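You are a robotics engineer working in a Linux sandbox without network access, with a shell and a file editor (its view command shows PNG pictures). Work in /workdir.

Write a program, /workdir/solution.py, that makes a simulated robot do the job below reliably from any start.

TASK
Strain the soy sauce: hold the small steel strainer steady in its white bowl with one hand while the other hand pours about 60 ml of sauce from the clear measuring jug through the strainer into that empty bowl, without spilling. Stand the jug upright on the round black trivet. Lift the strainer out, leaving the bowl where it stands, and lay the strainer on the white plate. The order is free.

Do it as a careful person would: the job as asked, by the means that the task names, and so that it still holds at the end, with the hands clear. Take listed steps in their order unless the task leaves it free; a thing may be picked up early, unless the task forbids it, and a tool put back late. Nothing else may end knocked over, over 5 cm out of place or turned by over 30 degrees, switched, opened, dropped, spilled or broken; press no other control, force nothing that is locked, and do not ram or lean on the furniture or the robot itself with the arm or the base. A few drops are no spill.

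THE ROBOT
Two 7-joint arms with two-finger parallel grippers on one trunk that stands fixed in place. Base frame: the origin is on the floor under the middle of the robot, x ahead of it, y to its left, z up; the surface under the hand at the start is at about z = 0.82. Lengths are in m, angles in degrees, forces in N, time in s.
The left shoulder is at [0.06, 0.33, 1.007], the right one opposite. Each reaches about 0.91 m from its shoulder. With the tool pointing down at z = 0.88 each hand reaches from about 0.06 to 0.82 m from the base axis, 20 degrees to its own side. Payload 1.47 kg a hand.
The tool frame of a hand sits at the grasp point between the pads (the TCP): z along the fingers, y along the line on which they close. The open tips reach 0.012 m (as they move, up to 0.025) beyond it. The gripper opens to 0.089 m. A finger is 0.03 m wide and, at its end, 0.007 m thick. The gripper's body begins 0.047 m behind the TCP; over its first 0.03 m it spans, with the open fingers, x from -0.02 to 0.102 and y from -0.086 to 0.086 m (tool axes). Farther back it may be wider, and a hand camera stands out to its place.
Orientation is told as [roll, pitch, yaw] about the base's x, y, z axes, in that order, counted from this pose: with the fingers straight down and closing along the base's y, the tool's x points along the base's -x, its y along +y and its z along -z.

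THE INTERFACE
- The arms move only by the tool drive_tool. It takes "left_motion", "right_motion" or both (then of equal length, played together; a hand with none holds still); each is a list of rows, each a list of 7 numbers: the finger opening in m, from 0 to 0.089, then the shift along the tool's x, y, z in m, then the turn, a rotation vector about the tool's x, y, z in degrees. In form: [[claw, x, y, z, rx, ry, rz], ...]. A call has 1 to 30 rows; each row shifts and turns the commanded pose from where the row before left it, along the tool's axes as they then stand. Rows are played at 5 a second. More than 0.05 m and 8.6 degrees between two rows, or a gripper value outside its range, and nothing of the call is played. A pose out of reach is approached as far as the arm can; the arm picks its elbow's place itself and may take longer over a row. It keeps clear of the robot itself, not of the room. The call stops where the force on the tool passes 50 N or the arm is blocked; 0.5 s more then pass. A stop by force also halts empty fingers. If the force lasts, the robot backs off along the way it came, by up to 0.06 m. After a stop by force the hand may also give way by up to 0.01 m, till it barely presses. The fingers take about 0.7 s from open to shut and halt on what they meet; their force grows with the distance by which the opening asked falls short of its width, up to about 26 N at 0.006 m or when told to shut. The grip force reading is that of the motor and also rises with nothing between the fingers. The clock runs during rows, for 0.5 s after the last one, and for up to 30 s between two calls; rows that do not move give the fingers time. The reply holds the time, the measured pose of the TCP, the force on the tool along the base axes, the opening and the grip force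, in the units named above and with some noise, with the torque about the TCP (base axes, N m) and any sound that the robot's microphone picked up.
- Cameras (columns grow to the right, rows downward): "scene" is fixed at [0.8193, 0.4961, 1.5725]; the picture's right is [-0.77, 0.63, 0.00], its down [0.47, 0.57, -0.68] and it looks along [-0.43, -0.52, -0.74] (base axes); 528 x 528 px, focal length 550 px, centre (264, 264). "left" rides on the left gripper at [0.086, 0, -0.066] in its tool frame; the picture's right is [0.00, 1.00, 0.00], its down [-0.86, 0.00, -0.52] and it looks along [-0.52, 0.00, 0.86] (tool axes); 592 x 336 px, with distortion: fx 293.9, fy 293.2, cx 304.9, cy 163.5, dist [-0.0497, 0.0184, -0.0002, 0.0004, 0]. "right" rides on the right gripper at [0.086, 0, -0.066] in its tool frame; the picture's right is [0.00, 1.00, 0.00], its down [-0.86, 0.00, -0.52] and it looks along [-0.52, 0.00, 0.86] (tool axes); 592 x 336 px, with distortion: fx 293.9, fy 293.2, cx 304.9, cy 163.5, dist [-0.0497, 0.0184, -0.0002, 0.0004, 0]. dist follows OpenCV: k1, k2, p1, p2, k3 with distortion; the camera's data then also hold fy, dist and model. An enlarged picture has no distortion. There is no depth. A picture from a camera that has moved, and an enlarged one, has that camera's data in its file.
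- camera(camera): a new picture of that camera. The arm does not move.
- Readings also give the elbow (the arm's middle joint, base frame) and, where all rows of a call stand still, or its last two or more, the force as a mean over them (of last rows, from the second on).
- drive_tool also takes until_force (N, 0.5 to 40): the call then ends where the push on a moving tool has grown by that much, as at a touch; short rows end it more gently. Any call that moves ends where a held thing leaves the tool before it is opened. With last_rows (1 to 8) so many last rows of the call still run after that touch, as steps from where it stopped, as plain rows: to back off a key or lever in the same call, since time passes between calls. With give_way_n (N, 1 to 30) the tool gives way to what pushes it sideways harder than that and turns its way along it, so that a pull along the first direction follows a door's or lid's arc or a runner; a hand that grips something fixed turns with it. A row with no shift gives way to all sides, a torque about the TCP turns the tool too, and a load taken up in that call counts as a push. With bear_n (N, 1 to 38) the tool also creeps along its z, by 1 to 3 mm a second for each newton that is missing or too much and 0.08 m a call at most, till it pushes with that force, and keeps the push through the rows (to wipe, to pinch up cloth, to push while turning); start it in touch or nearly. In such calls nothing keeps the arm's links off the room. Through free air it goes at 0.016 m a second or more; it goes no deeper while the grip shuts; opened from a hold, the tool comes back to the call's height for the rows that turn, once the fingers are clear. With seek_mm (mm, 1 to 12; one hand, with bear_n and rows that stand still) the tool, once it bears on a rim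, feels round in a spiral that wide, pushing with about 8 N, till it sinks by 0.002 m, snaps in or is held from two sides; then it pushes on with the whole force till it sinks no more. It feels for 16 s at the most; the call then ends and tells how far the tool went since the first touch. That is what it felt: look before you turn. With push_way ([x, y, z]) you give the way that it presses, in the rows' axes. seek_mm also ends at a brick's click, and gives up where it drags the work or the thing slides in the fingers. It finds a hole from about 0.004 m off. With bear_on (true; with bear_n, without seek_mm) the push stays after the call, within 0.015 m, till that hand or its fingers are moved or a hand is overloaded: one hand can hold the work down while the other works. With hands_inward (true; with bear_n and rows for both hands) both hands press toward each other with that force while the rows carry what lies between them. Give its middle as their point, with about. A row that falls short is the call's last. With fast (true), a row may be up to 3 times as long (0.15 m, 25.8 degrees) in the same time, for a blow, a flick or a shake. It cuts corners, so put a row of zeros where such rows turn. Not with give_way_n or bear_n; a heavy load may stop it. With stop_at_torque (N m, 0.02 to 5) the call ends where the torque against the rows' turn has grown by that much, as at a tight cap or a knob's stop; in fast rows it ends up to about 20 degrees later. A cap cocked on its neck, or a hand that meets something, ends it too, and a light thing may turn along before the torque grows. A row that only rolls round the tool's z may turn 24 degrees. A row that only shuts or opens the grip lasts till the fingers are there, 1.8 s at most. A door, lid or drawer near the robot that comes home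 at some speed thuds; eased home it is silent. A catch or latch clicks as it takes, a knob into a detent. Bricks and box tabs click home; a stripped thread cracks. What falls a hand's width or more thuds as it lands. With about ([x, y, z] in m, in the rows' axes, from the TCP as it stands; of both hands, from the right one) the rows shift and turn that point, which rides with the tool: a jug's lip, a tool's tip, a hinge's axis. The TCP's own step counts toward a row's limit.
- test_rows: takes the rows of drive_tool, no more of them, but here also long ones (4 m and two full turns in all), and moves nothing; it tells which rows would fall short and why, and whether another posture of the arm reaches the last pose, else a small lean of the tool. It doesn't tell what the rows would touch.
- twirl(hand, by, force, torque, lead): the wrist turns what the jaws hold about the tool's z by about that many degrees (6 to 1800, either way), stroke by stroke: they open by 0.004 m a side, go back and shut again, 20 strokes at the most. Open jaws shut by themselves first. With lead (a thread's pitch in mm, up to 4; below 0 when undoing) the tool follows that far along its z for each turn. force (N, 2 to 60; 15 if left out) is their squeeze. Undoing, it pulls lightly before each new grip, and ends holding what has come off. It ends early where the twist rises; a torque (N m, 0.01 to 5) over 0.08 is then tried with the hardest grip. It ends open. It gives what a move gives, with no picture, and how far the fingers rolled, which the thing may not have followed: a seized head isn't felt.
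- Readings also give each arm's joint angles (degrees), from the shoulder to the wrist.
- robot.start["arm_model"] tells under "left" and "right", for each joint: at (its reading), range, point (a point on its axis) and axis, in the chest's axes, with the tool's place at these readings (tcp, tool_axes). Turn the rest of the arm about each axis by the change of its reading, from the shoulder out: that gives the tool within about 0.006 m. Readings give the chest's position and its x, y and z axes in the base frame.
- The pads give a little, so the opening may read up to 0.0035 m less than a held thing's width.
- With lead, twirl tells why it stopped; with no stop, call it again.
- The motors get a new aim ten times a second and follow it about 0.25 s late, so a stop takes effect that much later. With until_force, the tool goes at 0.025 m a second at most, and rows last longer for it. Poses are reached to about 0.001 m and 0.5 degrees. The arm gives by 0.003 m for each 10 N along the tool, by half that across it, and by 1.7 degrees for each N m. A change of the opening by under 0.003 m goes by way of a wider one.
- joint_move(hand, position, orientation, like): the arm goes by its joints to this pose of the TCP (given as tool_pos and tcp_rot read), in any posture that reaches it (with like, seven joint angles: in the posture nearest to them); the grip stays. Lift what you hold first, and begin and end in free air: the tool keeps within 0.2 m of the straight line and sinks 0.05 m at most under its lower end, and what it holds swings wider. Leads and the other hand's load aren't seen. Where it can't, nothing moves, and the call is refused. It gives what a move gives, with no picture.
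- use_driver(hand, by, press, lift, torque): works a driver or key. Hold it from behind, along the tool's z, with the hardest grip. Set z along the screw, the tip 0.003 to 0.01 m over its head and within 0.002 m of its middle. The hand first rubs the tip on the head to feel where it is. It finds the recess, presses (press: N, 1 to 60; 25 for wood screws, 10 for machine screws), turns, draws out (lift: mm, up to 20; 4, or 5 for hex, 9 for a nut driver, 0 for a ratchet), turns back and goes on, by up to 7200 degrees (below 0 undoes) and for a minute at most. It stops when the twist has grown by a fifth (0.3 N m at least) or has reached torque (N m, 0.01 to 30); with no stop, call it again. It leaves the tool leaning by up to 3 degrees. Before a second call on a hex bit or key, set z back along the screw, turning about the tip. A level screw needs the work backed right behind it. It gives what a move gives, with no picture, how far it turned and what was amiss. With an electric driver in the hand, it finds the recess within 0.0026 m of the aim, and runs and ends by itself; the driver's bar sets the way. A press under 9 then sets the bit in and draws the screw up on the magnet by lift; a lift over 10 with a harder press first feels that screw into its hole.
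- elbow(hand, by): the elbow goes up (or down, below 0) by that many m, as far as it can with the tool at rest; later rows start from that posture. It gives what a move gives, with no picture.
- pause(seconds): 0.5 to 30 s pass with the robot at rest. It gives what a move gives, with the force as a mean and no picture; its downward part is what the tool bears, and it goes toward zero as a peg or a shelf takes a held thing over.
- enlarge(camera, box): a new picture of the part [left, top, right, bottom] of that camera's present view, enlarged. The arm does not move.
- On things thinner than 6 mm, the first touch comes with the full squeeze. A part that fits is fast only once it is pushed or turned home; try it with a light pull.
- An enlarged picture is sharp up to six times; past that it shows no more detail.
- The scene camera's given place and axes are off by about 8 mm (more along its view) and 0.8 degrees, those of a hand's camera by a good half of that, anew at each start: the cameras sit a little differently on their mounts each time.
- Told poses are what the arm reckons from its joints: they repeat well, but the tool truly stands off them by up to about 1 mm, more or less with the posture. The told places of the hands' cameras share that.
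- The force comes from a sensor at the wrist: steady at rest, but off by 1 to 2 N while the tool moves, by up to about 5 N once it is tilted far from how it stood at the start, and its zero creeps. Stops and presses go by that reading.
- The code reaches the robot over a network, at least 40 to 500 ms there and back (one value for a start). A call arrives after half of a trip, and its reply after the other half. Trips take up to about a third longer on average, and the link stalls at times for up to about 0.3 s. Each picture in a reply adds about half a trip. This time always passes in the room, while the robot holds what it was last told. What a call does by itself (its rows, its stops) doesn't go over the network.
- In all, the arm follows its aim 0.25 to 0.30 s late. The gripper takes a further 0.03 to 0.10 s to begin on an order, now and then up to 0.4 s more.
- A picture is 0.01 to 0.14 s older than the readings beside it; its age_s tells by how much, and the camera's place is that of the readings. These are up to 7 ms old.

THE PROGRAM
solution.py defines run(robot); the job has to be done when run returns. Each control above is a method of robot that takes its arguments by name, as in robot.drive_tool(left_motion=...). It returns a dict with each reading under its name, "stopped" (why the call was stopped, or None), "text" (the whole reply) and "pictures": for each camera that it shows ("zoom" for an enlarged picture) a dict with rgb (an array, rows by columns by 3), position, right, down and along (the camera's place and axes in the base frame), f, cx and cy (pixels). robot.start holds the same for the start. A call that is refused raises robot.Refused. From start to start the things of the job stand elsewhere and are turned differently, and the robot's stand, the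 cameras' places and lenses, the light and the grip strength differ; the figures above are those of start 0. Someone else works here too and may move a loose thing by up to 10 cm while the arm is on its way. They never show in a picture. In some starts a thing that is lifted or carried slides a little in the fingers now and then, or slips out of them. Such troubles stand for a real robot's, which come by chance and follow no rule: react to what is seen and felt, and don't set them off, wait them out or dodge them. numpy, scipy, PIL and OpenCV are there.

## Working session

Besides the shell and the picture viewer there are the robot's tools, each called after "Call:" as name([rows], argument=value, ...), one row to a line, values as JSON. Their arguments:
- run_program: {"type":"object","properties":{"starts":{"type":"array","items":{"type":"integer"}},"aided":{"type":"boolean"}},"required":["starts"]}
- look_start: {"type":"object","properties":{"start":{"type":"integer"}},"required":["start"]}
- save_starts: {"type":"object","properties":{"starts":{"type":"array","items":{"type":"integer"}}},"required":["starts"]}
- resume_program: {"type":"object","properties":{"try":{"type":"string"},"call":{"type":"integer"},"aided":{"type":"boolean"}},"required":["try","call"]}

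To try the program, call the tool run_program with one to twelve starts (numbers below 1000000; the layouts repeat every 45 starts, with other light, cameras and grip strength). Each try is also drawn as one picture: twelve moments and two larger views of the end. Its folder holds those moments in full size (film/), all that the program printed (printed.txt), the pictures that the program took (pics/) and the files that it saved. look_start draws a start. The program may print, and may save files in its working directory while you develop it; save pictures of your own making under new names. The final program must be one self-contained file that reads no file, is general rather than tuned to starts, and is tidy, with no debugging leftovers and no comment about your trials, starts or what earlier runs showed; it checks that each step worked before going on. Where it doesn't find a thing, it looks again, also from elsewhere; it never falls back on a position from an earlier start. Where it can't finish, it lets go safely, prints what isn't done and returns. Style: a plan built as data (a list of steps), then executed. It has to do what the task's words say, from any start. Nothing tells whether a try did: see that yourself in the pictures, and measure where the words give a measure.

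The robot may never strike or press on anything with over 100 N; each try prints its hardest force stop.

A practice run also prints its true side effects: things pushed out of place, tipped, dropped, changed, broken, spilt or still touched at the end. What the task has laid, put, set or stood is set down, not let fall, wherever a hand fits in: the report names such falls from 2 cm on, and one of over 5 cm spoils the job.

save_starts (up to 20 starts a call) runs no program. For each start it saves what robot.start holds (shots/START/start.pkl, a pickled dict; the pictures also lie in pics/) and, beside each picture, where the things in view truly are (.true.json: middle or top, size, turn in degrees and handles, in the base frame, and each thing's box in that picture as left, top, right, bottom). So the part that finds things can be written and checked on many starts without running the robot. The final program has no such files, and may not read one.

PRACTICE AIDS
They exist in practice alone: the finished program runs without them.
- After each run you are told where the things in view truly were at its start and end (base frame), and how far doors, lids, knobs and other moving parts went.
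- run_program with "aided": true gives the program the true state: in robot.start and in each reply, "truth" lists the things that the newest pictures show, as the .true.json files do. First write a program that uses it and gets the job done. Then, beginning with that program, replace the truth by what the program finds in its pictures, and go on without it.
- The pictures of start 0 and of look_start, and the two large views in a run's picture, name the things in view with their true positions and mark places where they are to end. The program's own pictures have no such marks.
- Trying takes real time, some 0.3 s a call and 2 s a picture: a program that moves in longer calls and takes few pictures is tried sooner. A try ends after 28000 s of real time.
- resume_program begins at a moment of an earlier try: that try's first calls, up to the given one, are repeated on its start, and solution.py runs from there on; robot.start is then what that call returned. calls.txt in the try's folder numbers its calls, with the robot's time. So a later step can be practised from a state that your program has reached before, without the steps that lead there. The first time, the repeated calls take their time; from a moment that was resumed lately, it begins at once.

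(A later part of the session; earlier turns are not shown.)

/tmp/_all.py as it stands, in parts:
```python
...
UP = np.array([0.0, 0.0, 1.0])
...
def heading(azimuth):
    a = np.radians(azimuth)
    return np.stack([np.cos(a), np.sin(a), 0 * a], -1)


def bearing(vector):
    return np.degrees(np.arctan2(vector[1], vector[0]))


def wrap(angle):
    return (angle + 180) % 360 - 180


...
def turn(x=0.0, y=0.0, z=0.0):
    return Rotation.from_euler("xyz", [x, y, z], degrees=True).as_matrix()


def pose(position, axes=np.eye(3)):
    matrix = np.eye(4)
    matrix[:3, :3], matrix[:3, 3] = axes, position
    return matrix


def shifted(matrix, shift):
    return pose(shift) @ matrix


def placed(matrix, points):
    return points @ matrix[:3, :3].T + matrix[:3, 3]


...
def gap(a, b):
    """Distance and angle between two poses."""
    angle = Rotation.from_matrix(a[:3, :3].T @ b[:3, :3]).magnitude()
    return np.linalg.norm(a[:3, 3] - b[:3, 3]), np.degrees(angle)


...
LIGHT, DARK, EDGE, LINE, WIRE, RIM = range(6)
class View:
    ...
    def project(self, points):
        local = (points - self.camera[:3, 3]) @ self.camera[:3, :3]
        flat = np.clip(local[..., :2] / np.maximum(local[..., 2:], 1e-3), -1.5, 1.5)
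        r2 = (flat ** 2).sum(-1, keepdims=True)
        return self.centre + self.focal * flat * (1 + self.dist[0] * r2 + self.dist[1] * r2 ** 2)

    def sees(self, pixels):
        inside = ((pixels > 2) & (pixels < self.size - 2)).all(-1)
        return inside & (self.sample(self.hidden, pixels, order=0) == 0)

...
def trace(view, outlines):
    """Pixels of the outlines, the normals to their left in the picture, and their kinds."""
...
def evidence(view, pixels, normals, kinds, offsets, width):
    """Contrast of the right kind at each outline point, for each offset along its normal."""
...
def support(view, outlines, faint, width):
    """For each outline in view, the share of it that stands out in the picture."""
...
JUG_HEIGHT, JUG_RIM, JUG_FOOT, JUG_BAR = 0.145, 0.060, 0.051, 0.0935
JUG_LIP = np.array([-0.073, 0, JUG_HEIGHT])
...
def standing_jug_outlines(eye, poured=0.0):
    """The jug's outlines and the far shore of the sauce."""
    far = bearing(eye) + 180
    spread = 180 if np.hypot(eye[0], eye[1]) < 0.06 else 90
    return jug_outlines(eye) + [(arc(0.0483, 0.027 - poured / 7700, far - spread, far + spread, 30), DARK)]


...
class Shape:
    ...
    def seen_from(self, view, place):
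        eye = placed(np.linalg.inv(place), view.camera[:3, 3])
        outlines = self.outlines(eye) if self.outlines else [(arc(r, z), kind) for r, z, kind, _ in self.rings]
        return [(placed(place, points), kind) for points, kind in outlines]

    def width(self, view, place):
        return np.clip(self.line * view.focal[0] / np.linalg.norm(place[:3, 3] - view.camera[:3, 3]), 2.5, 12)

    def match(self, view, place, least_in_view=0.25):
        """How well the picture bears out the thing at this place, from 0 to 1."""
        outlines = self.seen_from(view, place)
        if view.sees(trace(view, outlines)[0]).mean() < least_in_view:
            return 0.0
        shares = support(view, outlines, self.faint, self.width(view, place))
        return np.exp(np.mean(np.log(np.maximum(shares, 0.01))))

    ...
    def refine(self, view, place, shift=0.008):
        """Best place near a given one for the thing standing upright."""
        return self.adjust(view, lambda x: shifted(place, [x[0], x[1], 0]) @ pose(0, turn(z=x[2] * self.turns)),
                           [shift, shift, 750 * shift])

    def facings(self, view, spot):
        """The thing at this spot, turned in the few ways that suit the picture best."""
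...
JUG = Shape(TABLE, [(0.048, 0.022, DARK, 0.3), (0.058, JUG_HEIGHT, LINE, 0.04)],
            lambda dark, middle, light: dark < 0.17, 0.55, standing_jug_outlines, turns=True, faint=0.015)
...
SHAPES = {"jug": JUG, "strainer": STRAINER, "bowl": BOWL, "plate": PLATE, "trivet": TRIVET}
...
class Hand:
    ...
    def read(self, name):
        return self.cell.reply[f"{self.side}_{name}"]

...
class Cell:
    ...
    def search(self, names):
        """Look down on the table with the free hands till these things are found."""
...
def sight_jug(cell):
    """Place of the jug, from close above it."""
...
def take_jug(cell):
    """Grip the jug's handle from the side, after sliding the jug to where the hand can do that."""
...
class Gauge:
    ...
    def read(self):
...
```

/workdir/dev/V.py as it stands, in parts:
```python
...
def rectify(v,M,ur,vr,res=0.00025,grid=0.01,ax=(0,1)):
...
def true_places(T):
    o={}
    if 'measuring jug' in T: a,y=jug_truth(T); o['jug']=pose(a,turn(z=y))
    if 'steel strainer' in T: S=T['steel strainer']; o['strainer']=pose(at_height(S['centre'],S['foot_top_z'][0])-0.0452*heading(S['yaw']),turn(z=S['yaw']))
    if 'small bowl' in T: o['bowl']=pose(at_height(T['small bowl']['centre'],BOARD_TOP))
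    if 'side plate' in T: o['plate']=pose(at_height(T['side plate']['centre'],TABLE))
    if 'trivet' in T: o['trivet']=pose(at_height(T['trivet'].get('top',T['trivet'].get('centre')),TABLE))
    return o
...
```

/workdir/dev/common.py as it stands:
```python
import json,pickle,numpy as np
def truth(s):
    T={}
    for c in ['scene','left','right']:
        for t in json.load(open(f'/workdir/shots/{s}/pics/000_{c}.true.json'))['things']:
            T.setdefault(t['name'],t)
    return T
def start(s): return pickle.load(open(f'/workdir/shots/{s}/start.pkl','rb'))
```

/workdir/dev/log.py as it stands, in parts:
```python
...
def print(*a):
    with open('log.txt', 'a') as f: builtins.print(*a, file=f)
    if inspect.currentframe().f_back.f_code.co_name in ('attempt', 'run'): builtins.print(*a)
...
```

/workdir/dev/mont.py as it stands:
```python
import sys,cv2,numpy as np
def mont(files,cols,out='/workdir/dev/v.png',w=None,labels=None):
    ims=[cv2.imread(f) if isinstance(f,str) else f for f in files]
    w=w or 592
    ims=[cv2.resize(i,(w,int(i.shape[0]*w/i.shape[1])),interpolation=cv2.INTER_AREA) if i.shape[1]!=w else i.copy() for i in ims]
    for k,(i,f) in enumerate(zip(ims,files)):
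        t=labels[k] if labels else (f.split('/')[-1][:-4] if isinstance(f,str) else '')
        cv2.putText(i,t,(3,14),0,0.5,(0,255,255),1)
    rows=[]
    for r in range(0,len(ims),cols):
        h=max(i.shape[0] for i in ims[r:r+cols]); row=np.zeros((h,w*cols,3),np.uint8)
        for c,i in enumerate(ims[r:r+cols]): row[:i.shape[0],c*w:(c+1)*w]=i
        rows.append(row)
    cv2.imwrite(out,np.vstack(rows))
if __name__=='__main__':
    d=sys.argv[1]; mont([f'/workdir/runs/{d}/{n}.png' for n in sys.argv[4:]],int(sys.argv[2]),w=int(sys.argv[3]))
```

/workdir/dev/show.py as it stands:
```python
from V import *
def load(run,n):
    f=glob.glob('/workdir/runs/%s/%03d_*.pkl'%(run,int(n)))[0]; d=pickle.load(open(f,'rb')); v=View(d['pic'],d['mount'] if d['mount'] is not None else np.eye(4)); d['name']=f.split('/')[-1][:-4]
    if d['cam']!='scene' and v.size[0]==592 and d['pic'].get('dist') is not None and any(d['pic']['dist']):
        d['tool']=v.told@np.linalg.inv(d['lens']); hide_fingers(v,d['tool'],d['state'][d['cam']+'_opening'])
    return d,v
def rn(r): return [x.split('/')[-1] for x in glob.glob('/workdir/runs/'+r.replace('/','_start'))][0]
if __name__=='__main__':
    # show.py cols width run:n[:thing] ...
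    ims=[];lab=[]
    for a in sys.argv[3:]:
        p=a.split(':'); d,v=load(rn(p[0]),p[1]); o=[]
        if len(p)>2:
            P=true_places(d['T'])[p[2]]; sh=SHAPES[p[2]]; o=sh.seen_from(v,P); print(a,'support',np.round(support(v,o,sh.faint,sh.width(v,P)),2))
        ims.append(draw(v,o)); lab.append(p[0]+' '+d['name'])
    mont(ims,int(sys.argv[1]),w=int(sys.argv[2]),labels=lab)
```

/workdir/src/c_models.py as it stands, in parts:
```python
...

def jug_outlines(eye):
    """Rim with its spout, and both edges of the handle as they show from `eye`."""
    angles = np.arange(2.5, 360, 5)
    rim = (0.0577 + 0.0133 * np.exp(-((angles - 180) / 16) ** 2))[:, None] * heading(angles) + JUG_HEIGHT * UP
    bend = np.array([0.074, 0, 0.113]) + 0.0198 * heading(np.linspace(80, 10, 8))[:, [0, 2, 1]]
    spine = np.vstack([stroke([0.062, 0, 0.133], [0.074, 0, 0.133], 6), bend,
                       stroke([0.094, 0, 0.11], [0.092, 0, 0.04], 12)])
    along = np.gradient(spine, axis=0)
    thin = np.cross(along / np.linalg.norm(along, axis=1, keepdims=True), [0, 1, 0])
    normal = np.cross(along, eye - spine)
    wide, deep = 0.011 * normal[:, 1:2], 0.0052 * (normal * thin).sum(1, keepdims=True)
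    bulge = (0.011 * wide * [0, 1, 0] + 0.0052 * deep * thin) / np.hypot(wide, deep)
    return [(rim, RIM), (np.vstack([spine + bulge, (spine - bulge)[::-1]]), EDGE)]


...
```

```bash
cd /workdir/dev; cat V.py | head -40; cat > t7.py <<'E'
from show import *
import re,sys
from multiprocessing import Pool
def split(eye, poured=0.0):
    o=standing_jug_outlines(eye,poured); rim=o[0][0]
    k=5
    return [(np.vstack([rim[36+k:],rim[:36-k]]),RIM),(rim[36-k:36+k],RIM)]+o[1:]
J2=replace(JUG,outlines=split)
def one(f):
    r=f.split('/')[-2]; n=int(f.split('/')[-1][:3]); d,v=load(r,n)
    P=true_places(d['T']).get('jug')
    if P is None: return None
    if v.sees(trace(v,JUG.seen_from(v,P))[0]).mean()<0.5: return None
    out=[]
    for sh in (JUG,J2):
        t=sh.refine(v,P,0.006); mt=sh.match(v,t)
        fl=[sh.refine(v,q,0.008) for q in sh.facings(v,t[:3,3])+[t@pose(0,turn(z=180))]]
        fl=[q for q in fl if gap(q,t)[1]>25]
        out+=[mt,max(sh.match(v,q) for q in fl)]
    return r[:3]+'/'+r.split('start')[1],d['name'][:28],np.round(out,2),np.round(support(v,J2.seen_from(v,t),J2.faint,J2.width(v,t)),2)
if __name__=='__main__':
    fs=[f for f in sorted(glob.glob('/workdir/runs/01[34]*/*.pkl')) if re.search(sys.argv[1],f) and not ('014_start11' in f and int(f.split('/')[-1][:3])>30)]
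    with Pool(8) as p: R=[x for x in p.map(one,fs) if x]
    A=np.array([x[2] for x in R])
    print(len(R),'true min/med',A[:,[0,2]].min(0),np.median(A[:,[0,2]],0),'false max/med',A[:,[1,3]].max(0),np.median(A[:,[1,3]],0))
    for k in (0,2):
        print('variant',k)
        for i in np.argsort(A[:,k]-A[:,k+1])[:5]: print('  ',*R[i])
    for i in np.argsort(A[:,2])[:5]: print(' low',*R[i])
E
nproc; for p in 'sight_jug' 'l_search|take_jug.look_out' 'slide_jug' 'take_jug.pkl' 'jug_stands'; do echo == $p; python t7.py "$p"; done
```

```text
import sys,glob,pickle,json,time
src=''.join(open(f).read() for f in sorted(glob.glob('/workdir/src/[a-y]_*.py')))
open('/tmp/_all.py','w').write(src)
exec(compile(src,'/tmp/_all.py','exec'))
from common import truth,start
from mont import mont
np.set_printoptions(precision=4,suppress=True,linewidth=170)
def tool_of(s,h): return pose(s[h+'_tool_pos'],turn(*s[h+'_tcp_rot'])@TOOL_DOWN)
def draw(view,outl,k=2,gamma=0.75,crop=False,im=None,col=(0,255,0)):
    if im is None:
        im=(255*(view.rgb[:,:,::-1]/255)**gamma).astype(np.uint8); im=cv2.resize(im,None,fx=k,fy=k,interpolation=cv2.INTER_CUBIC)
    if outl:
        px=trace(view,outl)[0]
        for u,s in zip(px,view.sees(px)): cv2.circle(im,(int(u[0]*k),int(u[1]*k)),1,col if s else (0,0,255),-1)
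        if crop:
            c=(px.min(0)+px.max(0))/2*k; r=(px.max(0)-px.min(0)).max()*k*0.6; im=cv2.getRectSubPix(im,(int(2*r),int(2*r)),(float(c[0]),float(c[1])))
    return im
def cal(S,h): return calibrate(S['pictures'][h],tool_of(S,h),S[h+'_opening'])
def jug_truth(T):
    J=T['measuring jug']; return np.array([*J['centre'][:2],J['foot_top_z'][0]])-0.0135*heading(J['yaw']),J['yaw']
def LL(f): return pickle.load(open('/workdir/runs/'+f+'.pkl','rb'))
def rectify(v,M,ur,vr,res=0.00025,grid=0.01,ax=(0,1)):
    us=np.arange(ur[0],ur[1],res); vs=np.arange(vr[1],vr[0],-res); U,W=np.meshgrid(us,vs); P=np.zeros(U.shape+(3,)); P[...,ax[0]]=U; P[...,ax[1]]=W
    m=(v.project(placed(M,P))-0.5).astype(np.float32); im=cv2.remap(np.ascontiguousarray(v.rgb[:,:,::-1]),m[...,0],m[...,1],cv2.INTER_CUBIC)
    lo,hi=np.percentile(im[im>45],[3,99]); im=np.clip((im-lo)*255/(hi-lo),0,255).astype(np.uint8); ov=im.copy()
    for a in np.arange(np.ceil(ur[0]/grid),ur[1]/grid):
        x=int(round((a*grid-ur[0])/res)); cv2.line(ov,(x,0),(x,im.shape[0]),(0,255,255),1); cv2.putText(im,'%d'%round(a*grid*1000),(x+2,10),0,0.35,(0,0,255))
    for a in np.arange(np.ceil(vr[0]/grid),vr[1]/grid):
        y=int(round((vr[1]-a*grid)/res)); cv2.line(ov,(0,y),(im.shape[1],y),(0,255,255),1); cv2.putText(im,'%d'%round(a*grid*1000),(2,y-2),0,0.35,(0,0,255))
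    return cv2.addWeighted(im,0.8,ov,0.2,0)
def true_places(T):
    o={}
    if 'measuring jug' in T: a,y=jug_truth(T); o['jug']=pose(a,turn(z=y))
    if 'steel strainer' in T: S=T['steel strainer']; o['strainer']=pose(at_height(S['centre'],S['foot_top_z'][0])-0.0452*heading(S['yaw']),turn(z=S['yaw']))
    if 'small bowl' in T: o['bowl']=pose(at_height(T['small bowl']['centre'],BOARD_TOP))
    if 'side plate' in T: o['plate']=pose(at_height(T['side plate']['centre'],TABLE))
    if 'trivet' in T: o['trivet']=pose(at_height(T['trivet'].get('top',T['trivet'].get('centre')),TABLE))
    return o
def sview(S,h):
    v=View(S['pictures'][h],cal(S,h)); hide_fingers(v,tool_of(S,h),S[h+'_opening']); return v
2
== sight_jug
21 true min/med [0.67 0.63] [0.83 0.8 ] false max/med [0.77 0.62] [0.63 0.49]
variant 0
   014/8 010_l_take_jug.sight_jug [0.67 0.74 0.66 0.6 ] [0.94 0.6  0.44 0.77]
   014/1 010_l_take_jug.sight_jug [0.7  0.68 0.68 0.3 ] [0.9  0.7  0.37 0.93]
   014/8 023_l_take_jug.sight_jug [0.68 0.66 0.73 0.62] [0.95 0.9  0.4  0.83]
   014/14 010_l_take_jug.sight_jug [0.73 0.71 0.7  0.5 ] [0.97 0.6  0.44 0.93]
   013/25 010_l_take_jug.sight_jug [0.81 0.74 0.8  0.49] [1.   0.7  0.58 1.  ]
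variant 2
   014/8 010_l_take_jug.sight_jug [0.67 0.74 0.66 0.6 ] [0.94 0.6  0.44 0.77]
   014/8 023_l_take_jug.sight_jug [0.68 0.66 0.73 0.62] [0.95 0.9  0.4  0.83]
   014/6 010_l_take_jug.sight_jug [0.83 0.68 0.8  0.62] [0.98 0.7  0.6  1.  ]
   014/14 010_l_take_jug.sight_jug [0.73 0.71 0.7  0.5 ] [0.97 0.6  0.44 0.93]
   013/22 010_l_take_jug.sight_jug [0.83 0.72 0.69 0.48] [1.   0.4  0.58 1.  ]
 low 014/12 010_l_take_jug.sight_jug [0.73 0.53 0.63 0.4 ] [0.97 0.4  0.65 0.63]
 low 014/8 010_l_take_jug.sight_jug [0.67 0.74 0.66 0.6 ] [0.94 0.6  0.44 0.77]
 low 014/1 010_l_take_jug.sight_jug [0.7  0.68 0.68 0.3 ] [0.9  0.7  0.37 0.93]
 low 013/22 010_l_take_jug.sight_jug [0.83 0.72 0.69 0.48] [1.   0.4  0.58 1.  ]
 low 014/14 010_l_take_jug.sight_jug [0.73 0.71 0.7  0.5 ] [0.97 0.6  0.44 0.93]
== l_search|take_jug.look_out
39 true min/med [0.65 0.57] [0.79 0.77] false max/med [0.74 0.61] [0.62 0.51]
variant 0
   013/22 008_l_take_jug.look_out [0.69 0.74 0.65 0.54] [1.   0.5  0.37 1.  ]
   013/10 008_l_take_jug.look_out [0.69 0.69 0.66 0.6 ] [0.79 0.6  0.42 0.97]
   013/10 007_l_search.look_out [0.72 0.72 0.66 0.59] [0.84 0.6  0.38 0.97]
   013/22 007_l_search.look_out [0.7  0.69 0.65 0.43] [1.   0.5  0.37 1.  ]
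   013/26 008_l_take_jug.look_out [0.75 0.72 0.69 0.6 ] [0.94 0.5  0.5  0.97]
variant 2
   014/11 007_l_search.look_out [0.81 0.66 0.61 0.57] [0.8  0.3  0.93]
   013/10 008_l_take_jug.look_out [0.69 0.69 0.66 0.6 ] [0.79 0.6  0.42 0.97]
   014/11 008_l_take_jug.look_out [0.81 0.63 0.61 0.54] [0.8  0.3  0.93]
   013/10 007_l_search.look_out [0.72 0.72 0.66 0.59] [0.84 0.6  0.38 0.97]
   013/26 008_l_take_jug.look_out [0.75 0.72 0.69 0.6 ] [0.94 0.5  0.5  0.97]
 low 014/16 007_l_search.look_out [0.76 0.45 0.57 0.48] [0.89 0.2  0.59 1.  ]
 low 014/16 008_l_take_jug.look_out [0.8  0.39 0.59 0.44] [0.91 0.2  0.67 1.  ]
 low 014/11 007_l_search.look_out [0.81 0.66 0.61 0.57] [0.8  0.3  0.93]
 low 014/11 008_l_take_jug.look_out [0.81 0.63 0.61 0.54] [0.8  0.3  0.93]
 low 013/22 007_l_search.look_out [0.7  0.69 0.65 0.43] [1.   0.5  0.37 1.  ]
== slide_jug
40 true min/med [0.63 0.63] [0.79  0.785] false max/med [0.87 0.77] [0.83 0.58]
variant 0
   013/2 026_l_take_jug.slide_jug [0.64 0.87 0.64 0.58] [0.79 0.33 1.  ]
   013/13 022_l_take_jug.slide_jug [0.71 0.83 0.72 0.56] [0.69 0.54 1.  ]
   013/25 013_l_take_jug.slide_jug [0.74 0.86 0.74 0.45] [0.94 0.42 1.  ]
   013/0 022_l_take_jug.slide_jug [0.73 0.84 0.74 0.57] [0.94 0.48 0.92]
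   013/0 013_l_take_jug.slide_jug [0.72 0.82 0.72 0.22] [0.9  0.42 1.  ]
variant 2
   014/8 036_l_take_jug.slide_jug [0.69 0.77 0.69 0.71] [0.57 0.58 1.  ]
   014/4 013_l_take_jug.slide_jug [0.72 0.78 0.74 0.74] [0.58 0.69 1.  ]
   013/10 022_l_take_jug.slide_jug [0.79 0.8  0.79 0.75] [0.82 0.65 0.93]
   013/22 022_l_take_jug.slide_jug [0.81 0.82 0.81 0.77] [0.74 0.71 1.  ]
   014/16 013_l_take_jug.slide_jug [0.76 0.84 0.76 0.71] [0.88 0.5  1.  ]
 low 014/11 022_l_take_jug.slide_jug [0.63 0.71 0.63 0.4 ] [0.56 0.48 0.92]
 low 014/11 013_l_take_jug.slide_jug [0.64 0.68 0.63 0.5 ] [0.62 0.4  1.  ]
 low 013/2 026_l_take_jug.slide_jug [0.64 0.87 0.64 0.58] [0.79 0.33 1.  ]
 low 014/8 036_l_take_jug.slide_jug [0.69 0.77 0.69 0.71] [0.57 0.58 1.  ]
 low 014/12 022_l_take_jug.slide_jug [0.7  0.79 0.7  0.58] [0.65 0.54 1.  ]
== take_jug.pkl
29 true min/med [0.44 0.5 ] [0.73 0.73] false max/med [0.83 0.73] [0.65 0.59]
variant 0
   014/12 027_l_take_jug [0.55 0.73 0.55 0.48] [0.42 0.83 0.48]
   013/2 038_l_take_jug [0.72 0.81 0.73 0.69] [0.48 0.81 1.  ]
   013/13 025_l_take_jug [0.6  0.69 0.61 0.54] [0.43 0.75 0.69]
   013/25 025_l_take_jug [0.77 0.83 0.75 0.71] [0.76 0.81 0.7 ]
   013/40 013_l_take_jug [0.75 0.78 0.76 0.6 ] [0.5  0.88 1.  ]
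variant 2
   014/16 025_l_take_jug [0.6 0.6 0.5 0.6] [0.75 0.3  0.56]
   014/14 025_l_take_jug [0.73 0.67 0.65 0.65] [0.78 0.4  0.58 1.  ]
   014/12 025_l_take_jug [0.73 0.62 0.7  0.67] [0.58 0.6  0.67 1.  ]
   013/2 038_l_take_jug [0.72 0.81 0.73 0.69] [0.48 0.81 1.  ]
   013/25 025_l_take_jug [0.77 0.83 0.75 0.71] [0.76 0.81 0.7 ]
 low 014/16 025_l_take_jug [0.6 0.6 0.5 0.6] [0.75 0.3  0.56]
 low 014/8 039_l_take_jug [0.44 0.36 0.54 0.42] [0.97 1.   0.6  0.14]
 low 014/12 027_l_take_jug [0.55 0.73 0.55 0.48] [0.42 0.83 0.48]
 low 014/4 027_l_take_jug [0.58 0.56 0.58 0.5 ] [0.27 0.88 0.83]
 low 013/13 025_l_take_jug [0.6  0.69 0.61 0.54] [0.43 0.75 0.69]
== jug_stands
20 true min/med [0.31 0.39] [0.475 0.54 ] false max/med [0.62 0.53] [0.485 0.4  ]
variant 0
   014/16 113_l_jug_stands [0.31 0.55 0.39 0.53] [0.76 0.8  0.6  0.07]
   014/8 131_l_jug_stands [0.31 0.53 0.4  0.45] [0.66 1.   0.6  0.07]
   013/30 125_l_jug_stands [0.55 0.62 0.59 0.49] [0.82 1.   0.63 0.23]
   013/10 115_l_jug_stands [0.47 0.51 0.52 0.45] [0.69 0.7  0.63 0.23]
   013/13 110_l_jug_stands [0.47 0.51 0.55 0.34] [0.76 0.9  0.56 0.23]
variant 2
   014/16 113_l_jug_stands [0.31 0.55 0.39 0.53] [0.76 0.8  0.6  0.07]
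   014/8 131_l_jug_stands [0.31 0.53 0.4  0.45] [0.66 1.   0.6  0.07]
   013/43 121_l_jug_stands.where.searc [0.53 0.53 0.54 0.48] [0.85 0.5  0.5  0.4 ]
   013/10 115_l_jug_stands [0.47 0.51 0.52 0.45] [0.69 0.7  0.63 0.23]
   013/22 121_l_jug_stands.where.searc [0.52 0.53 0.56 0.49] [0.63 0.7  0.52 0.43]
 low 014/16 113_l_jug_stands [0.31 0.55 0.39 0.53] [0.76 0.8  0.6  0.07]
 low 014/8 131_l_jug_stands [0.31 0.53 0.4  0.45] [0.66 1.   0.6  0.07]
 low 014/4 111_l_jug_stands [0.37 0.35 0.42 0.26] [0.61 0.9  0.54 0.1 ]
 low 014/6 119_l_jug_stands [0.38 0.41 0.46 0.37] [0.81 0.8  0.69 0.1 ]
 low 014/3 119_l_jug_stands [0.43 0.35 0.47 0.3 ] [0.73 0.6  0.58 0.2 ]
```

```bash
cd /workdir/dev; cat > t8.py <<'E'
from show import *
ims=[]
for a in ['014/8:10','014/12:10','013/22:10','014/6:10','014/14:10','014/1:10']:
    p=a.split(':'); d,v=load(rn(p[0]),p[1]); P=true_places(d['T'])['jug']; t=JUG.refine(v,P,0.006)
    M=t@pose([0,0,JUG_HEIGHT]); im=rectify(v,M,(-0.09,0.115),(-0.07,0.07),res=0.00033,grid=0.05)
    for pts,k in JUG.seen_from(v,t)[:2]:
        c=v.camera[:3,3]; q=c+(pts-c)*((c[2]-M[2,3])/(c[2]-pts[:,2]))[:,None]; q=placed(np.linalg.inv(M),q)
        for u in q: cv2.circle(im,(int((u[0]+0.09)/0.00033),int((0.07-u[1])/0.00033)),1,(0,0,255),-1)
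    ims.append(im)
mont(ims,2,w=640)
E
python t8.py
```

```text
(no output)
```

View /workdir/dev/v.png

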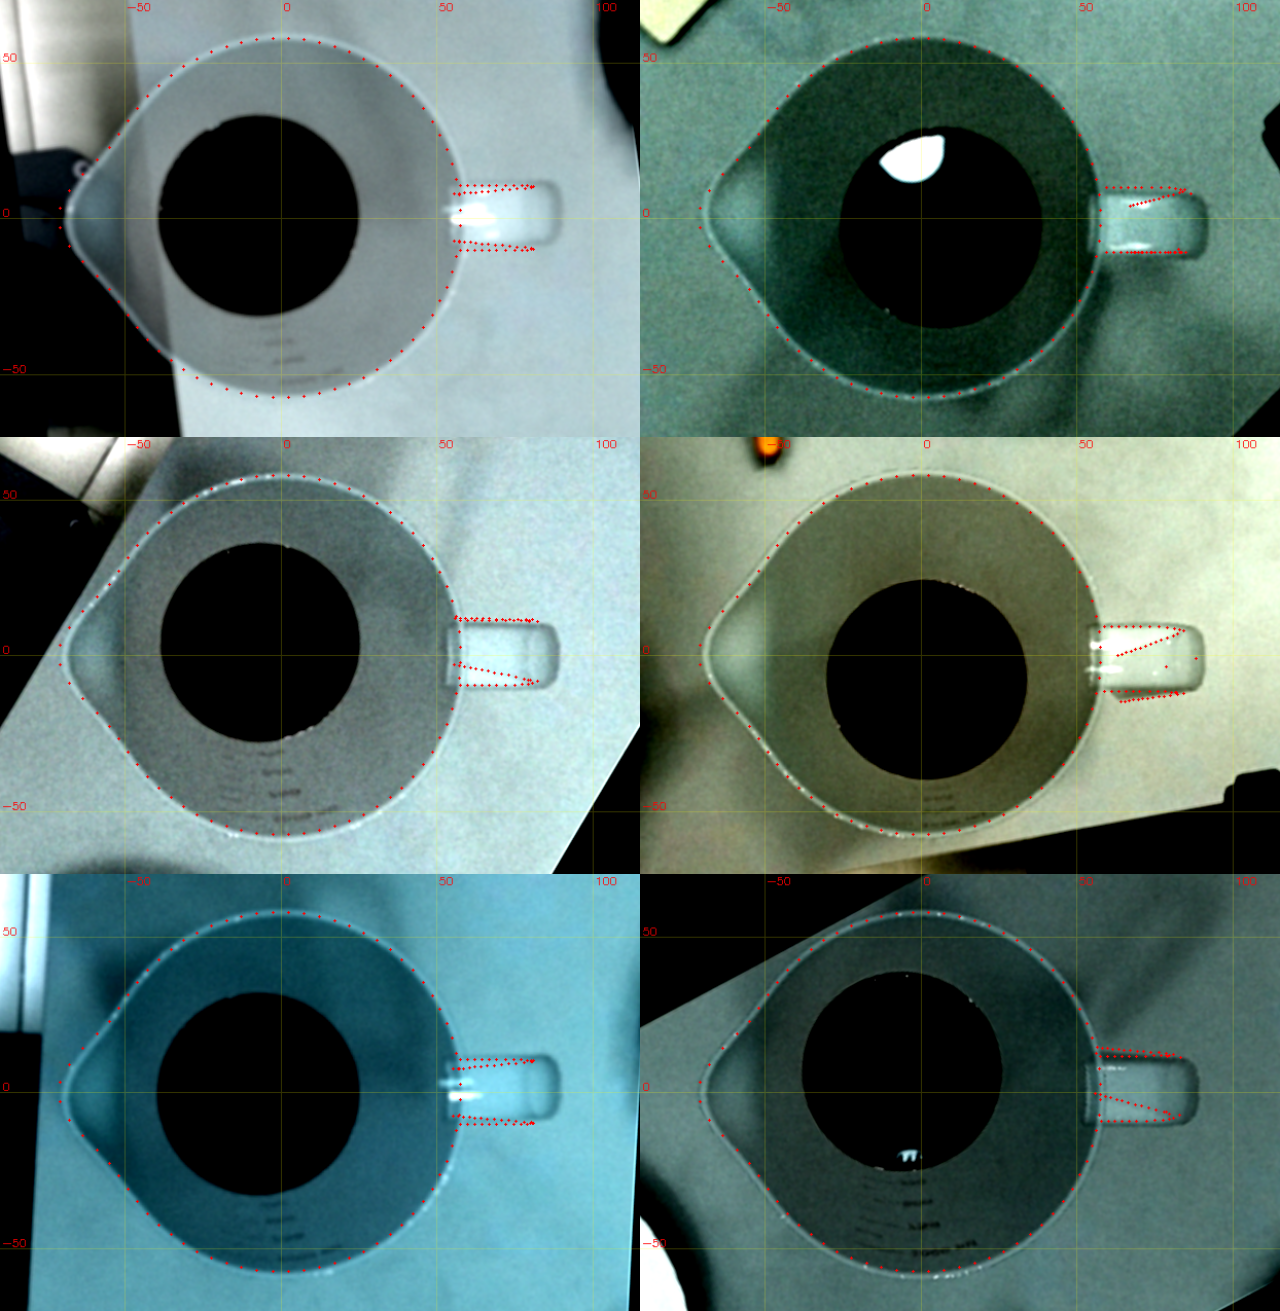

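```bash
cd /workdir/dev; cat > t9.py <<'E'
from show import *
import re
V=[]
for f in sorted(glob.glob('/workdir/runs/014*/*.pkl')):
    if not re.search('sight_jug|slide_jug|take_jug.pkl|l_search|regard_jug',f) or 'start11' in f: continue
    r=f.split('/')[-2]; n=int(f.split('/')[-1][:3]); d,v=load(r,n)
    if 'regard' in f:
        if 'stand_jug' not in f: continue
        continue
    P=true_places(d['T']).get('jug')
    if P is None: continue
    t=JUG.refine(v,P,0.006)
    if v.sees(v.project(placed(t,JUG_LIP))[None])[0]: V.append((f.split('_')[-2][-4:]+f.split('_')[-1],v,t))
print(len(V))
a=np.arange(150,211,4.0); R=[]
for b,w,dz in product((0.0095,0.0105,0.0115,0.0125,0.0135),(14,16,18,20),(0.004,0.002,0,-0.002,-0.004,-0.006)):
    g=np.exp(-((a-180)/w)**2); pts=(0.0577+b*g)[:,None]*heading(a)+(JUG_HEIGHT+dz*g)[:,None]*UP
    s=[support(v,[(placed(t,pts),RIM)],JUG.faint,JUG.width(v,t))[0] for _,v,t in V]
    e=[np.log1p(evidence(v,*trace(v,[(placed(t,pts),RIM)]),np.array([0.]),JUG.width(v,t))/JUG.faint).mean() for _,v,t in V]
    R.append((np.mean(s),np.mean(e),np.percentile(s,10),b,w,dz))
for r in sorted(R)[::-1][:8]: print(np.round(r,4))
print()
for r in sorted(R,key=lambda r:-r[1])[:5]: print(np.round(r,4))
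E
python t9.py
```

```text
28
[ 0.7844  1.933   0.5438  0.0105 18.      0.004 ]
[ 0.7723  1.8924  0.4812  0.0115 18.      0.002 ]
[ 0.7589  1.9472  0.4375  0.0095 18.      0.004 ]
[ 0.7589  1.8959  0.4812  0.0095 20.      0.004 ]
[ 0.7522  1.92    0.4188  0.0105 18.      0.002 ]
[ 0.7509  1.8815  0.4375  0.0105 16.      0.004 ]
[ 0.7455  1.8706  0.4375  0.0115 16.      0.002 ]
[ 0.7384  1.8735  0.5     0.0115 16.      0.004 ]

[ 0.7589  1.9472  0.4375  0.0095 18.      0.004 ]
[ 0.7844  1.933   0.5438  0.0105 18.      0.004 ]
[ 0.7522  1.92    0.4188  0.0105 18.      0.002 ]
[ 0.7589  1.8959  0.4812  0.0095 20.      0.004 ]
[ 0.7723  1.8924  0.4812  0.0115 18.      0.002 ]
```

```bash
cd /workdir; python - <<'E'
p='src/c_models.py'; s=open(p).read()
old=s[s.index('def jug_outlines(eye):'):s.index('    bend = np.array([0.074')]
new='''def jug_outlines(eye):
    """Rim, spout, and both edges of the handle as they show from `eye`."""
    angles = np.concatenate([np.arange(-147.5, 150, 5), np.arange(152, 210, 4)])
    flare = np.exp(-((angles[:, None] - 180) / 18) ** 2)
    rim, spout = np.split((0.0577 + 0.0107 * flare) * heading(angles) + (JUG_HEIGHT + 0.003 * flare) * UP, [60])
'''
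s=s.replace(old,new).replace("return [(rim, RIM), (np.vstack([spine + bulge","return [(rim, RIM), (spout, RIM), (np.vstack([spine + bulge")
open(p,'w').write(s)
E
cd dev; cat > t7.py <<'E'
from show import *
import re,sys
from multiprocessing import Pool
def one(f):
    r=f.split('/')[-2]; n=int(f.split('/')[-1][:3]); d,v=load(r,n)
    P=true_places(d['T']).get('jug')
    if P is None: return None
    sh=replace(JUG,outlines=lambda e: standing_jug_outlines(e,62 if 'jug_stands' in f else 0))
    if v.sees(trace(v,sh.seen_from(v,P))[0]).mean()<0.25: return None
    t=sh.refine(v,P,0.006); mt=sh.match(v,t)
    fl=[sh.refine(v,q,0.008) for q in sh.facings(v,t[:3,3])+[t@pose(0,turn(z=180))]]
    fl=[q for q in fl if gap(q,t)[1]>25]
    return r[:3]+'/'+r.split('start')[1],d['name'][:28],np.round([mt,max(sh.match(v,q) for q in fl)],2),np.round(support(v,sh.seen_from(v,t),sh.faint,sh.width(v,t)),2),np.round([*(np.linalg.inv(P)@t)[:2,3]*1000,wrap(bearing(t[:3,0])-bearing(P[:3,0]))],1)
if __name__=='__main__':
    fs=[f for f in sorted(glob.glob('/workdir/runs/%s*/*.pkl'%sys.argv[2])) if re.search(sys.argv[1],f) and not ('014_start11' in f and int(f.split('/')[-1][:3])>30)]
    with Pool(2) as p: R=[x for x in p.map(one,fs) if x]
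    A=np.array([x[2] for x in R]); E=np.array([x[4] for x in R])
    print(len(R),'true min/med',A[:,0].min(0),np.median(A[:,0],0),'false max/med',A[:,1].max(0),np.median(A[:,1],0),'err mean',E.mean(0).round(1),'sd',E.std(0).round(1))
    for i in np.argsort(A[:,0]-A[:,1])[:3]: print('  gap',*R[i])
    for i in np.argsort(A[:,0])[:3]: print('  low',*R[i])
E
for p in 'sight_jug' 'l_search|take_jug.look_out' 'slide_jug' 'take_jug.pkl' 'jug_stands.pkl'; do echo == $p; python t7.py "$p" '01[34]'; done; cat t5.py
```

```text
== sight_jug
21 true min/med 0.71 0.85 false max/med 0.65 0.5 err mean [-1.1  0.2 -0.5] sd [1.1 1.3 1.1]
  gap 014/8 023_l_take_jug.sight_jug [0.71 0.65] [0.93 0.93 0.38 0.77] [-3.2  2.5  0.6]
  gap 014/8 010_l_take_jug.sight_jug [0.72 0.65] [0.87 0.93 0.5  0.67] [-3.2  1.5 -0.9]
  gap 014/6 010_l_take_jug.sight_jug [0.87 0.63] [0.98 1.   0.58 1.  ] [-1.8  0.6  0.7]
  low 014/8 023_l_take_jug.sight_jug [0.71 0.65] [0.93 0.93 0.38 0.77] [-3.2  2.5  0.6]
  low 014/8 010_l_take_jug.sight_jug [0.72 0.65] [0.87 0.93 0.5  0.67] [-3.2  1.5 -0.9]
  low 014/12 010_l_take_jug.sight_jug [0.73 0.43] [0.98 0.67 0.65 0.67] [-1.4  3.   1.6]
== l_search|take_jug.look_out
42 true min/med 0.53 0.805 false max/med 0.7 0.51 err mean [-0.9  0.2  0. ] sd [1.8 2.1 1. ]
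  gap 014/11 007_l_search.look_out [0.55 0.6 ] [0.77 0.27 0.83] [-3.2 -0.9  1.6]
  gap 014/11 008_l_take_jug.look_out [0.53 0.54] [0.79 0.27 0.7 ] [-2.8 -0.8  1.5]
  gap 013/22 008_l_take_jug.look_out [0.71 0.63] [1.   0.67 0.38 1.  ] [-2.1  0.  -1.9]
  low 014/11 008_l_take_jug.look_out [0.53 0.54] [0.79 0.27 0.7 ] [-2.8 -0.8  1.5]
  low 014/11 007_l_search.look_out [0.55 0.6 ] [0.77 0.27 0.83] [-3.2 -0.9  1.6]
  low 014/16 007_l_search.look_out [0.64 0.45] [0.93 0.33 0.56 1.  ] [2.7 0.4 0.4]
== slide_jug
41 true min/med 0.63 0.78 false max/med 0.74 0.58 err mean [-1.9  0.3  0.1] sd [1.5 0.9 0.9]
  gap 014/8 036_l_take_jug.slide_jug [0.67 0.74] [0.51 0.6  1.  ] [-1.2  0.3 -0.8]
  gap 014/16 013_l_take_jug.slide_jug [0.74 0.72] [0.85 0.48 1.  ] [-2.1  0.1  0.7]
  gap 014/6 013_l_take_jug.slide_jug [0.78 0.74] [0.82 0.58 1.  ] [-2.1 -0.4  0.8]
  low 014/11 022_l_take_jug.slide_jug [0.63 0.57] [0.59 0.46 0.92] [-2.2  1.6 -0.2]
  low 014/11 013_l_take_jug.slide_jug [0.66 0.44] [0.69 0.42 1.  ] [-1.7  1.2  1. ]
  low 013/2 023_l_take_jug.slide_jug [0.67 0.52] [0.69 0.33 0.88 0.97] [ 0.6  1.3 -0.9]
== take_jug.pkl
29 true min/med 0.43 0.75 false max/med 0.72 0.61 err mean [ 0.5 -0.6 -2. ] sd [1.1 1.1 1.5]
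  gap 014/16 025_l_take_jug [0.43 0.58] [0.74 0.2  0.53] [ 1.5 -1.4 -2.4]
  gap 014/12 027_l_take_jug [0.57 0.69] [0.49 0.87 0.45] [-0.4 -1.4 -3.2]
  gap 014/15 027_l_take_jug [0.53 0.6 ] [0.52 0.25 0.88 0.69] [ 1.2 -1.5 -3.9]
  low 014/16 025_l_take_jug [0.43 0.58] [0.74 0.2  0.53] [ 1.5 -1.4 -2.4]
  low 014/15 027_l_take_jug [0.53 0.6 ] [0.52 0.25 0.88 0.69] [ 1.2 -1.5 -3.9]
  low 014/12 027_l_take_jug [0.57 0.69] [0.49 0.87 0.45] [-0.4 -1.4 -3.2]
== jug_stands.pkl
18 true min/med 0.73 0.8 false max/med 0.59 0.53 err mean [-1.  -0.8 -0.5] sd [1.5 1.2 0.6]
  gap 013/26 115_l_jug_stands [0.77 0.59] [0.73 0.8  0.63 0.97] [-1.9 -2.  -0.5]
  gap 013/10 115_l_jug_stands [0.78 0.58] [0.73 0.87 0.6  1.  ] [-3.4 -1.4  0.3]
  gap 013/2 133_l_jug_stands [0.74 0.53] [0.75 0.67 0.6  1.  ] [-0.8  1.8 -1.5]
  low 014/12 115_l_jug_stands [0.73 0.52] [0.77 0.93 0.52 0.77] [-4.7 -1.3  0.4]
  low 013/2 133_l_jug_stands [0.74 0.53] [0.75 0.67 0.6  1.  ] [-0.8  1.8 -1.5]
  low 013/13 110_l_jug_stands [0.74 0.52] [0.65 1.   0.46 1.  ] [-0.8 -0.6 -0.2]
from show import *
rng=np.random.default_rng(0)
def dark(view,place):
    inner,outer=(view.project(placed(place,arc(r,z))) for r,z in ((0.079,0.018),(0.106,0.008)))
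    seen=view.sees(inner)&view.sees(outer)
    return np.mean((view.sample(view.grey,outer)-view.sample(view.grey,inner))[seen]>0.2) if seen.mean()>0.2 else 0
for f in sorted(glob.glob('/workdir/runs/01[23]*/*_r_stand_jug.sight_trivet.pkl')):
    d,v=load(f.split('/')[-2],f.split('/')[-1][:3]); P=true_places(d['T']); v.hide(placed(P['jug'],jug_body())); T=d['places']['trivet']
    o=[]
    for r in (0.02,0.03,0.05,0.08):
        ps=[shifted(T,r*heading(a)) for a in range(0,360,20)]
        o.append('%.2f/%.2f'%(max(dark(v,p) for p in ps),max(np.nan_to_num(TRIVET.match(v,TRIVET.refine(v,p,0.005),0.2)) for p in ps[::2])))
    print(f[14:28],'%.2f/%.2f'%(dark(v,T),TRIVET.match(v,TRIVET.refine(v,T,0.005),0.2)),o)
for f in sorted(glob.glob('/workdir/runs/01[3]*/*_l_jug_stands.pkl')):
    d,v=load(f.split('/')[-2],f.split('/')[-1][:3]); T=d['places']['trivet']; p=TRIVET.find(v,around(T[:3,3],0.14),TABLE,0.5,[T]); q=TRIVET.find(v,around(T[:3,3],0.14),TABLE,0.5,[]); print(f[14:28],'%.2f'%dark(v,T),p is not None and (TRIVET.match(v,p).round(2),(p-T)[:2,3]),q is not None)
```

```bash
cd /workdir/dev; cat > moved.py <<'E'
from show import *
for D in sorted(glob.glob('/workdir/runs/'+sys.argv[1]+'*')):
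    first={}; out=[]; touched=set()
    for f in sorted(glob.glob(D+'/*.pkl')):
        d=pickle.load(open(f,'rb')); P=true_places(d['T'])
        for k,p in P.items():
            first.setdefault(k,p)
            if k in touched: continue
            if gap(p,first[k])[0]>0.004: out.append((k,f.split('/')[-1][:26],((p-first[k])[:2,3]*1000).round())); touched.add(k)
    print(D.split('/')[-1],*out)
E
python moved.py '01[234]' | cut -c1-200
```

```text
012_start35 ('jug', '024_l_take_jug.slide_jug.p', array([-10.,  82.])) ('strainer', '127_r_lay_strainer.pkl', array([0., 0.]))
012_start7 ('jug', '024_l_take_jug.slide_jug.p', array([23., -6.])) ('strainer', '101_r_lay_strainer.pkl', array([0., 0.]))
012_start9 ('jug', '034_l_take_jug.slide_jug.p', array([23., 29.])) ('strainer', '111_r_lay_strainer.pkl', array([0., 0.]))
013_start0 ('jug', '029_l_take_jug.regard_jug.', array([-1.,  3.])) ('strainer', '117_r_lay_strainer.pkl', array([ 0., -1.]))
013_start10 ('jug', '022_l_take_jug.slide_jug.p', array([-5., -1.])) ('strainer', '118_r_lay_strainer.pkl', array([-0., -0.]))
013_start13 ('jug', '022_l_take_jug.slide_jug.p', array([ 24., 106.])) ('strainer', '113_r_lay_strainer.pkl', array([ 0., -1.]))
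013_start2 ('jug', '023_l_take_jug.slide_jug.p', array([58., 70.])) ('strainer', '136_r_lay_strainer.pkl', array([-0., -0.]))
013_start22 ('jug', '022_l_take_jug.slide_jug.p', array([ 0., 16.])) ('strainer', '124_r_lay_strainer.pkl', array([ 0., -1.]))
013_start25 ('jug', '022_l_take_jug.slide_jug.p', array([34., -4.])) ('strainer', '125_r_lay_strainer.pkl', array([0., 0.]))
013_start26 ('jug', '022_l_take_jug.slide_jug.p', array([ 4., -1.])) ('strainer', '118_r_lay_strainer.pkl', array([-1.,  1.]))
013_start30 ('jug', '029_l_take_jug.regard_jug.', array([-2., -1.])) ('strainer', '137_r_lay_strainer.pkl', array([ 1., -1.]))
013_start40 ('jug', '017_l_take_jug.regard_jug.', array([-1.,  1.])) ('strainer', '102_r_strainer_lies.sight_', array([-4., -8.]))
013_start43 ('jug', '022_l_take_jug.slide_jug.p', array([17., -5.])) ('strainer', '124_r_lay_strainer.pkl', array([0., 0.]))
014_start1 ('jug', '022_l_take_jug.slide_jug.p', array([40., 40.])) ('strainer', '121_r_strainer_lies.sight_', array([ -1., -10.]))
014_start11 ('jug', '022_l_take_jug.slide_jug.p', array([30.,  6.])) ('strainer', '103_r_lay_strainer.pkl', array([0., 0.]))
014_start12 ('jug', '022_l_take_jug.slide_jug.p', array([-7., 39.])) ('strainer', '118_r_lay_strainer.pkl', array([ 0., -1.]))
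014_start14 ('jug', '031_l_hover_jug.regard_jug', array([-5.,  1.])) ('strainer', '119_r_lay_strainer.pkl', array([0., 0.]))
014_start15 ('jug', '022_l_take_jug.slide_jug.p', array([ 24., 135.])) ('strainer', '122_r_lay_strainer.pkl', array([0., 0.]))
014_start16 ('jug', '022_l_take_jug.slide_jug.p', array([ 7., -0.])) ('strainer', '116_r_lay_strainer.pkl', array([ 1., -1.]))
014_start3 ('jug', '022_l_take_jug.slide_jug.p', array([0., 8.])) ('strainer', '122_r_lay_strainer.pkl', array([0., 0.]))
014_start4 ('jug', '022_l_take_jug.slide_jug.p', array([19., -8.])) ('strainer', '114_r_lay_strainer.pkl', array([0., 0.]))
014_start6 ('jug', '022_l_take_jug.slide_jug.p', array([  5., -29.])) ('strainer', '122_r_lay_strainer.pkl', array([-0., -0.]))
014_start8 ('jug', '036_l_take_jug.slide_jug.p', array([33.,  3.])) ('strainer', '134_r_lay_strainer.pkl', array([0., 0.]))
```

```bash
cd /workdir/dev; cat common.py | head -20; cat > moved2.py <<'E'
from show import *
for D in sorted(glob.glob('/workdir/runs/'+sys.argv[1]+'*')):
    s=int(D.split('start')[1]); P0=true_places(truth(s%45)); f=sorted(glob.glob(D+'/*sight_jug.pkl'))
    if not f: continue
    P=true_places(pickle.load(open(f[0],'rb'))['T'])
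    print(D.split('/')[-1],[(k,round(gap(P[k],P0[k])[0]*1000)) for k in P if k in P0 and gap(P[k],P0[k])[0]>0.002],end='; ')
E
python moved2.py '01[234]'; ls ../runs/014_start8 | grep -v -e pkl -e png
```

```text
import json,pickle,numpy as np
def truth(s):
    T={}
    for c in ['scene','left','right']:
        for t in json.load(open(f'/workdir/shots/{s}/pics/000_{c}.true.json'))['things']:
            T.setdefault(t['name'],t)
    return T
def start(s): return pickle.load(open(f'/workdir/shots/{s}/start.pkl','rb'))
012_start35 []; 012_start7 []; 012_start9 []; 013_start0 []; 013_start10 []; 013_start13 []; 013_start2 []; 013_start22 []; 013_start25 []; 013_start26 []; 013_start30 []; 013_start40 []; 013_start43 []; 014_start1 []; 014_start11 []; 014_start12 []; 014_start14 []; 014_start15 []; 014_start16 []; 014_start3 []; 014_start4 []; 014_start6 []; 014_start8 []; calls.txt
film
log.txt
pics
printed.txt
solution.py
```

```bash
cd /workdir/dev; cat > t10.py <<'E'
from show import *
import re,sys
from multiprocessing import Pool
def parts(sh,v,p):
    o=sh.seen_from(v,p); px,nm,k=trace(v,o); w=sh.width(v,p)
    c=evidence(v,px,nm,k,np.arange(-6,7)*max(1.0,w/4),w); shown=c[:,5:8].max(1)>np.maximum(sh.faint,0.8*c.max(1))
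    P=np.split(np.column_stack([shown,v.sees(px)]),np.cumsum([len(q) for q,_ in o])[:-1])
    return np.array([[q[:,0][q[:,1]].sum(),q[:,1].sum(),len(q)] for q in P])
def one(a):
    f,name=a
    r=f.split('/')[-2]; n=int(f.split('/')[-1][:3]); d,v=load(r,n); sh=SHAPES[name]; rng=np.random.default_rng(n)
    P=true_places(d['T']).get(name); Q=d['places'][name]
    if gap(P,Q)[1]>20: return None
    t=sh.refine(v,Q,0.005); F=[]
    for k in range(16):
        q=shifted(t,rng.uniform(0.015,0.10)*heading(rng.uniform(0,360)))@pose(0,turn(z=rng.uniform(-20,20)))
        q=sh.refine(v,q,0.005)
        if gap(q,t)[0]>0.008: F.append((gap(q,t)[0],parts(sh,v,q)))
    return r[:3]+'/'+r.split('start')[1]+':'+d['name'][:24],parts(sh,v,t),F
if __name__=='__main__':
    out={}
    for pat,name in (('slide_jug.pkl','jug'),('take_jug.pkl','jug'),('take_strainer.pkl','strainer')):
        fs=[(f,name) for f in sorted(glob.glob('/workdir/runs/01[34]*/*.pkl')) if re.search(pat,f) and not ('014_start11' in f and int(f.split('/')[-1][:3])>30)]
        with Pool(2) as p: out[pat]=[x for x in p.map(one,fs) if x]
    pickle.dump(out,open('/tmp/conf.pkl','wb'))
E
time python t10.py; cat > t11.py <<'E'
import pickle,numpy as np
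out=pickle.load(open('/tmp/conf.pkl','rb'))
def agg(P,mode):
    if P[:,1].sum()/P[:,2].sum()<0.25: return 0
    P=P[P[:,1]/P[:,2]>0.2]; s=P[:,0]/P[:,1]
    if mode=='geo': return np.exp(np.log(np.maximum(s,0.01)).mean())
    if mode=='sqrt': return np.exp(np.average(np.log(np.maximum(s,0.01)),weights=P[:,1]**0.5))
    if mode=='n': return np.exp(np.average(np.log(np.maximum(s,0.01)),weights=P[:,1]))
    if mode=='mean': return s.mean()
    if mode=='pool': return P[:,0].sum()/P[:,1].sum()
for k,R in out.items():
    print(k,len(R))
    for m in ('geo','sqrt','n','mean','pool'):
        T=np.array([agg(r[1],m) for r in R]); F=np.array([agg(p,m) for r in R for g,p in r[2]])
        print('  %5s'%m,'true',np.sort(T)[:4].round(2),'med %.2f'%np.median(T),'false 50/90/97/max',np.percentile(F,[50,90,97,100]).round(2),'pass at min-0.05: %.2f'%(F>T.min()-0.05).mean())
E
python t11.py
```

```text
slide_jug.pkl 40
    geo true [0.63 0.63 0.63 0.64] med 0.79 false 50/90/97/max [0.18 0.31 0.37 0.62] pass at min-0.05: 0.00
   sqrt true [0.56 0.57 0.58 0.66] med 0.75 false 50/90/97/max [0.18 0.31 0.37 0.62] pass at min-0.05: 0.00
      n true [0.5  0.52 0.55 0.61] med 0.71 false 50/90/97/max [0.19 0.32 0.37 0.62] pass at min-0.05: 0.00
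   mean true [0.65 0.66 0.68 0.69] med 0.81 false 50/90/97/max [0.21 0.33 0.38 0.62] pass at min-0.05: 0.00
   pool true [0.55 0.56 0.57 0.65] med 0.73 false 50/90/97/max [0.22 0.34 0.39 0.62] pass at min-0.05: 0.00
take_jug.pkl 29
    geo true [0.44 0.55 0.55 0.61] med 0.75 false 50/90/97/max [0.22 0.33 0.38 0.64] pass at min-0.05: 0.02
   sqrt true [0.49 0.56 0.61 0.61] med 0.73 false 50/90/97/max [0.22 0.33 0.38 0.53] pass at min-0.05: 0.01
      n true [0.54 0.57 0.6  0.6 ] med 0.73 false 50/90/97/max [0.23 0.34 0.39 0.49] pass at min-0.05: 0.00
   mean true [0.51 0.57 0.61 0.63] med 0.77 false 50/90/97/max [0.26 0.36 0.4  0.71] pass at min-0.05: 0.01
   pool true [0.58 0.6  0.62 0.64] med 0.74 false 50/90/97/max [0.28 0.37 0.42 0.53] pass at min-0.05: 0.00
take_strainer.pkl 22
    geo true [0.52 0.56 0.6  0.61] med 0.71 false 50/90/97/max [0.17 0.3  0.35 0.45] pass at min-0.05: 0.00
   sqrt true [0.52 0.56 0.61 0.61] med 0.72 false 50/90/97/max [0.17 0.3  0.35 0.45] pass at min-0.05: 0.00
      n true [0.53 0.57 0.61 0.61] med 0.72 false 50/90/97/max [0.17 0.3  0.35 0.45] pass at min-0.05: 0.00
   mean true [0.55 0.57 0.61 0.62] med 0.72 false 50/90/97/max [0.19 0.3  0.35 0.45] pass at min-0.05: 0.00
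   pool true [0.56 0.58 0.62 0.64] med 0.72 false 50/90/97/max [0.2  0.31 0.36 0.45] pass at min-0.05: 0.00
real	0m48.059s
user	1m25.470s
sys	0m2.047s
```

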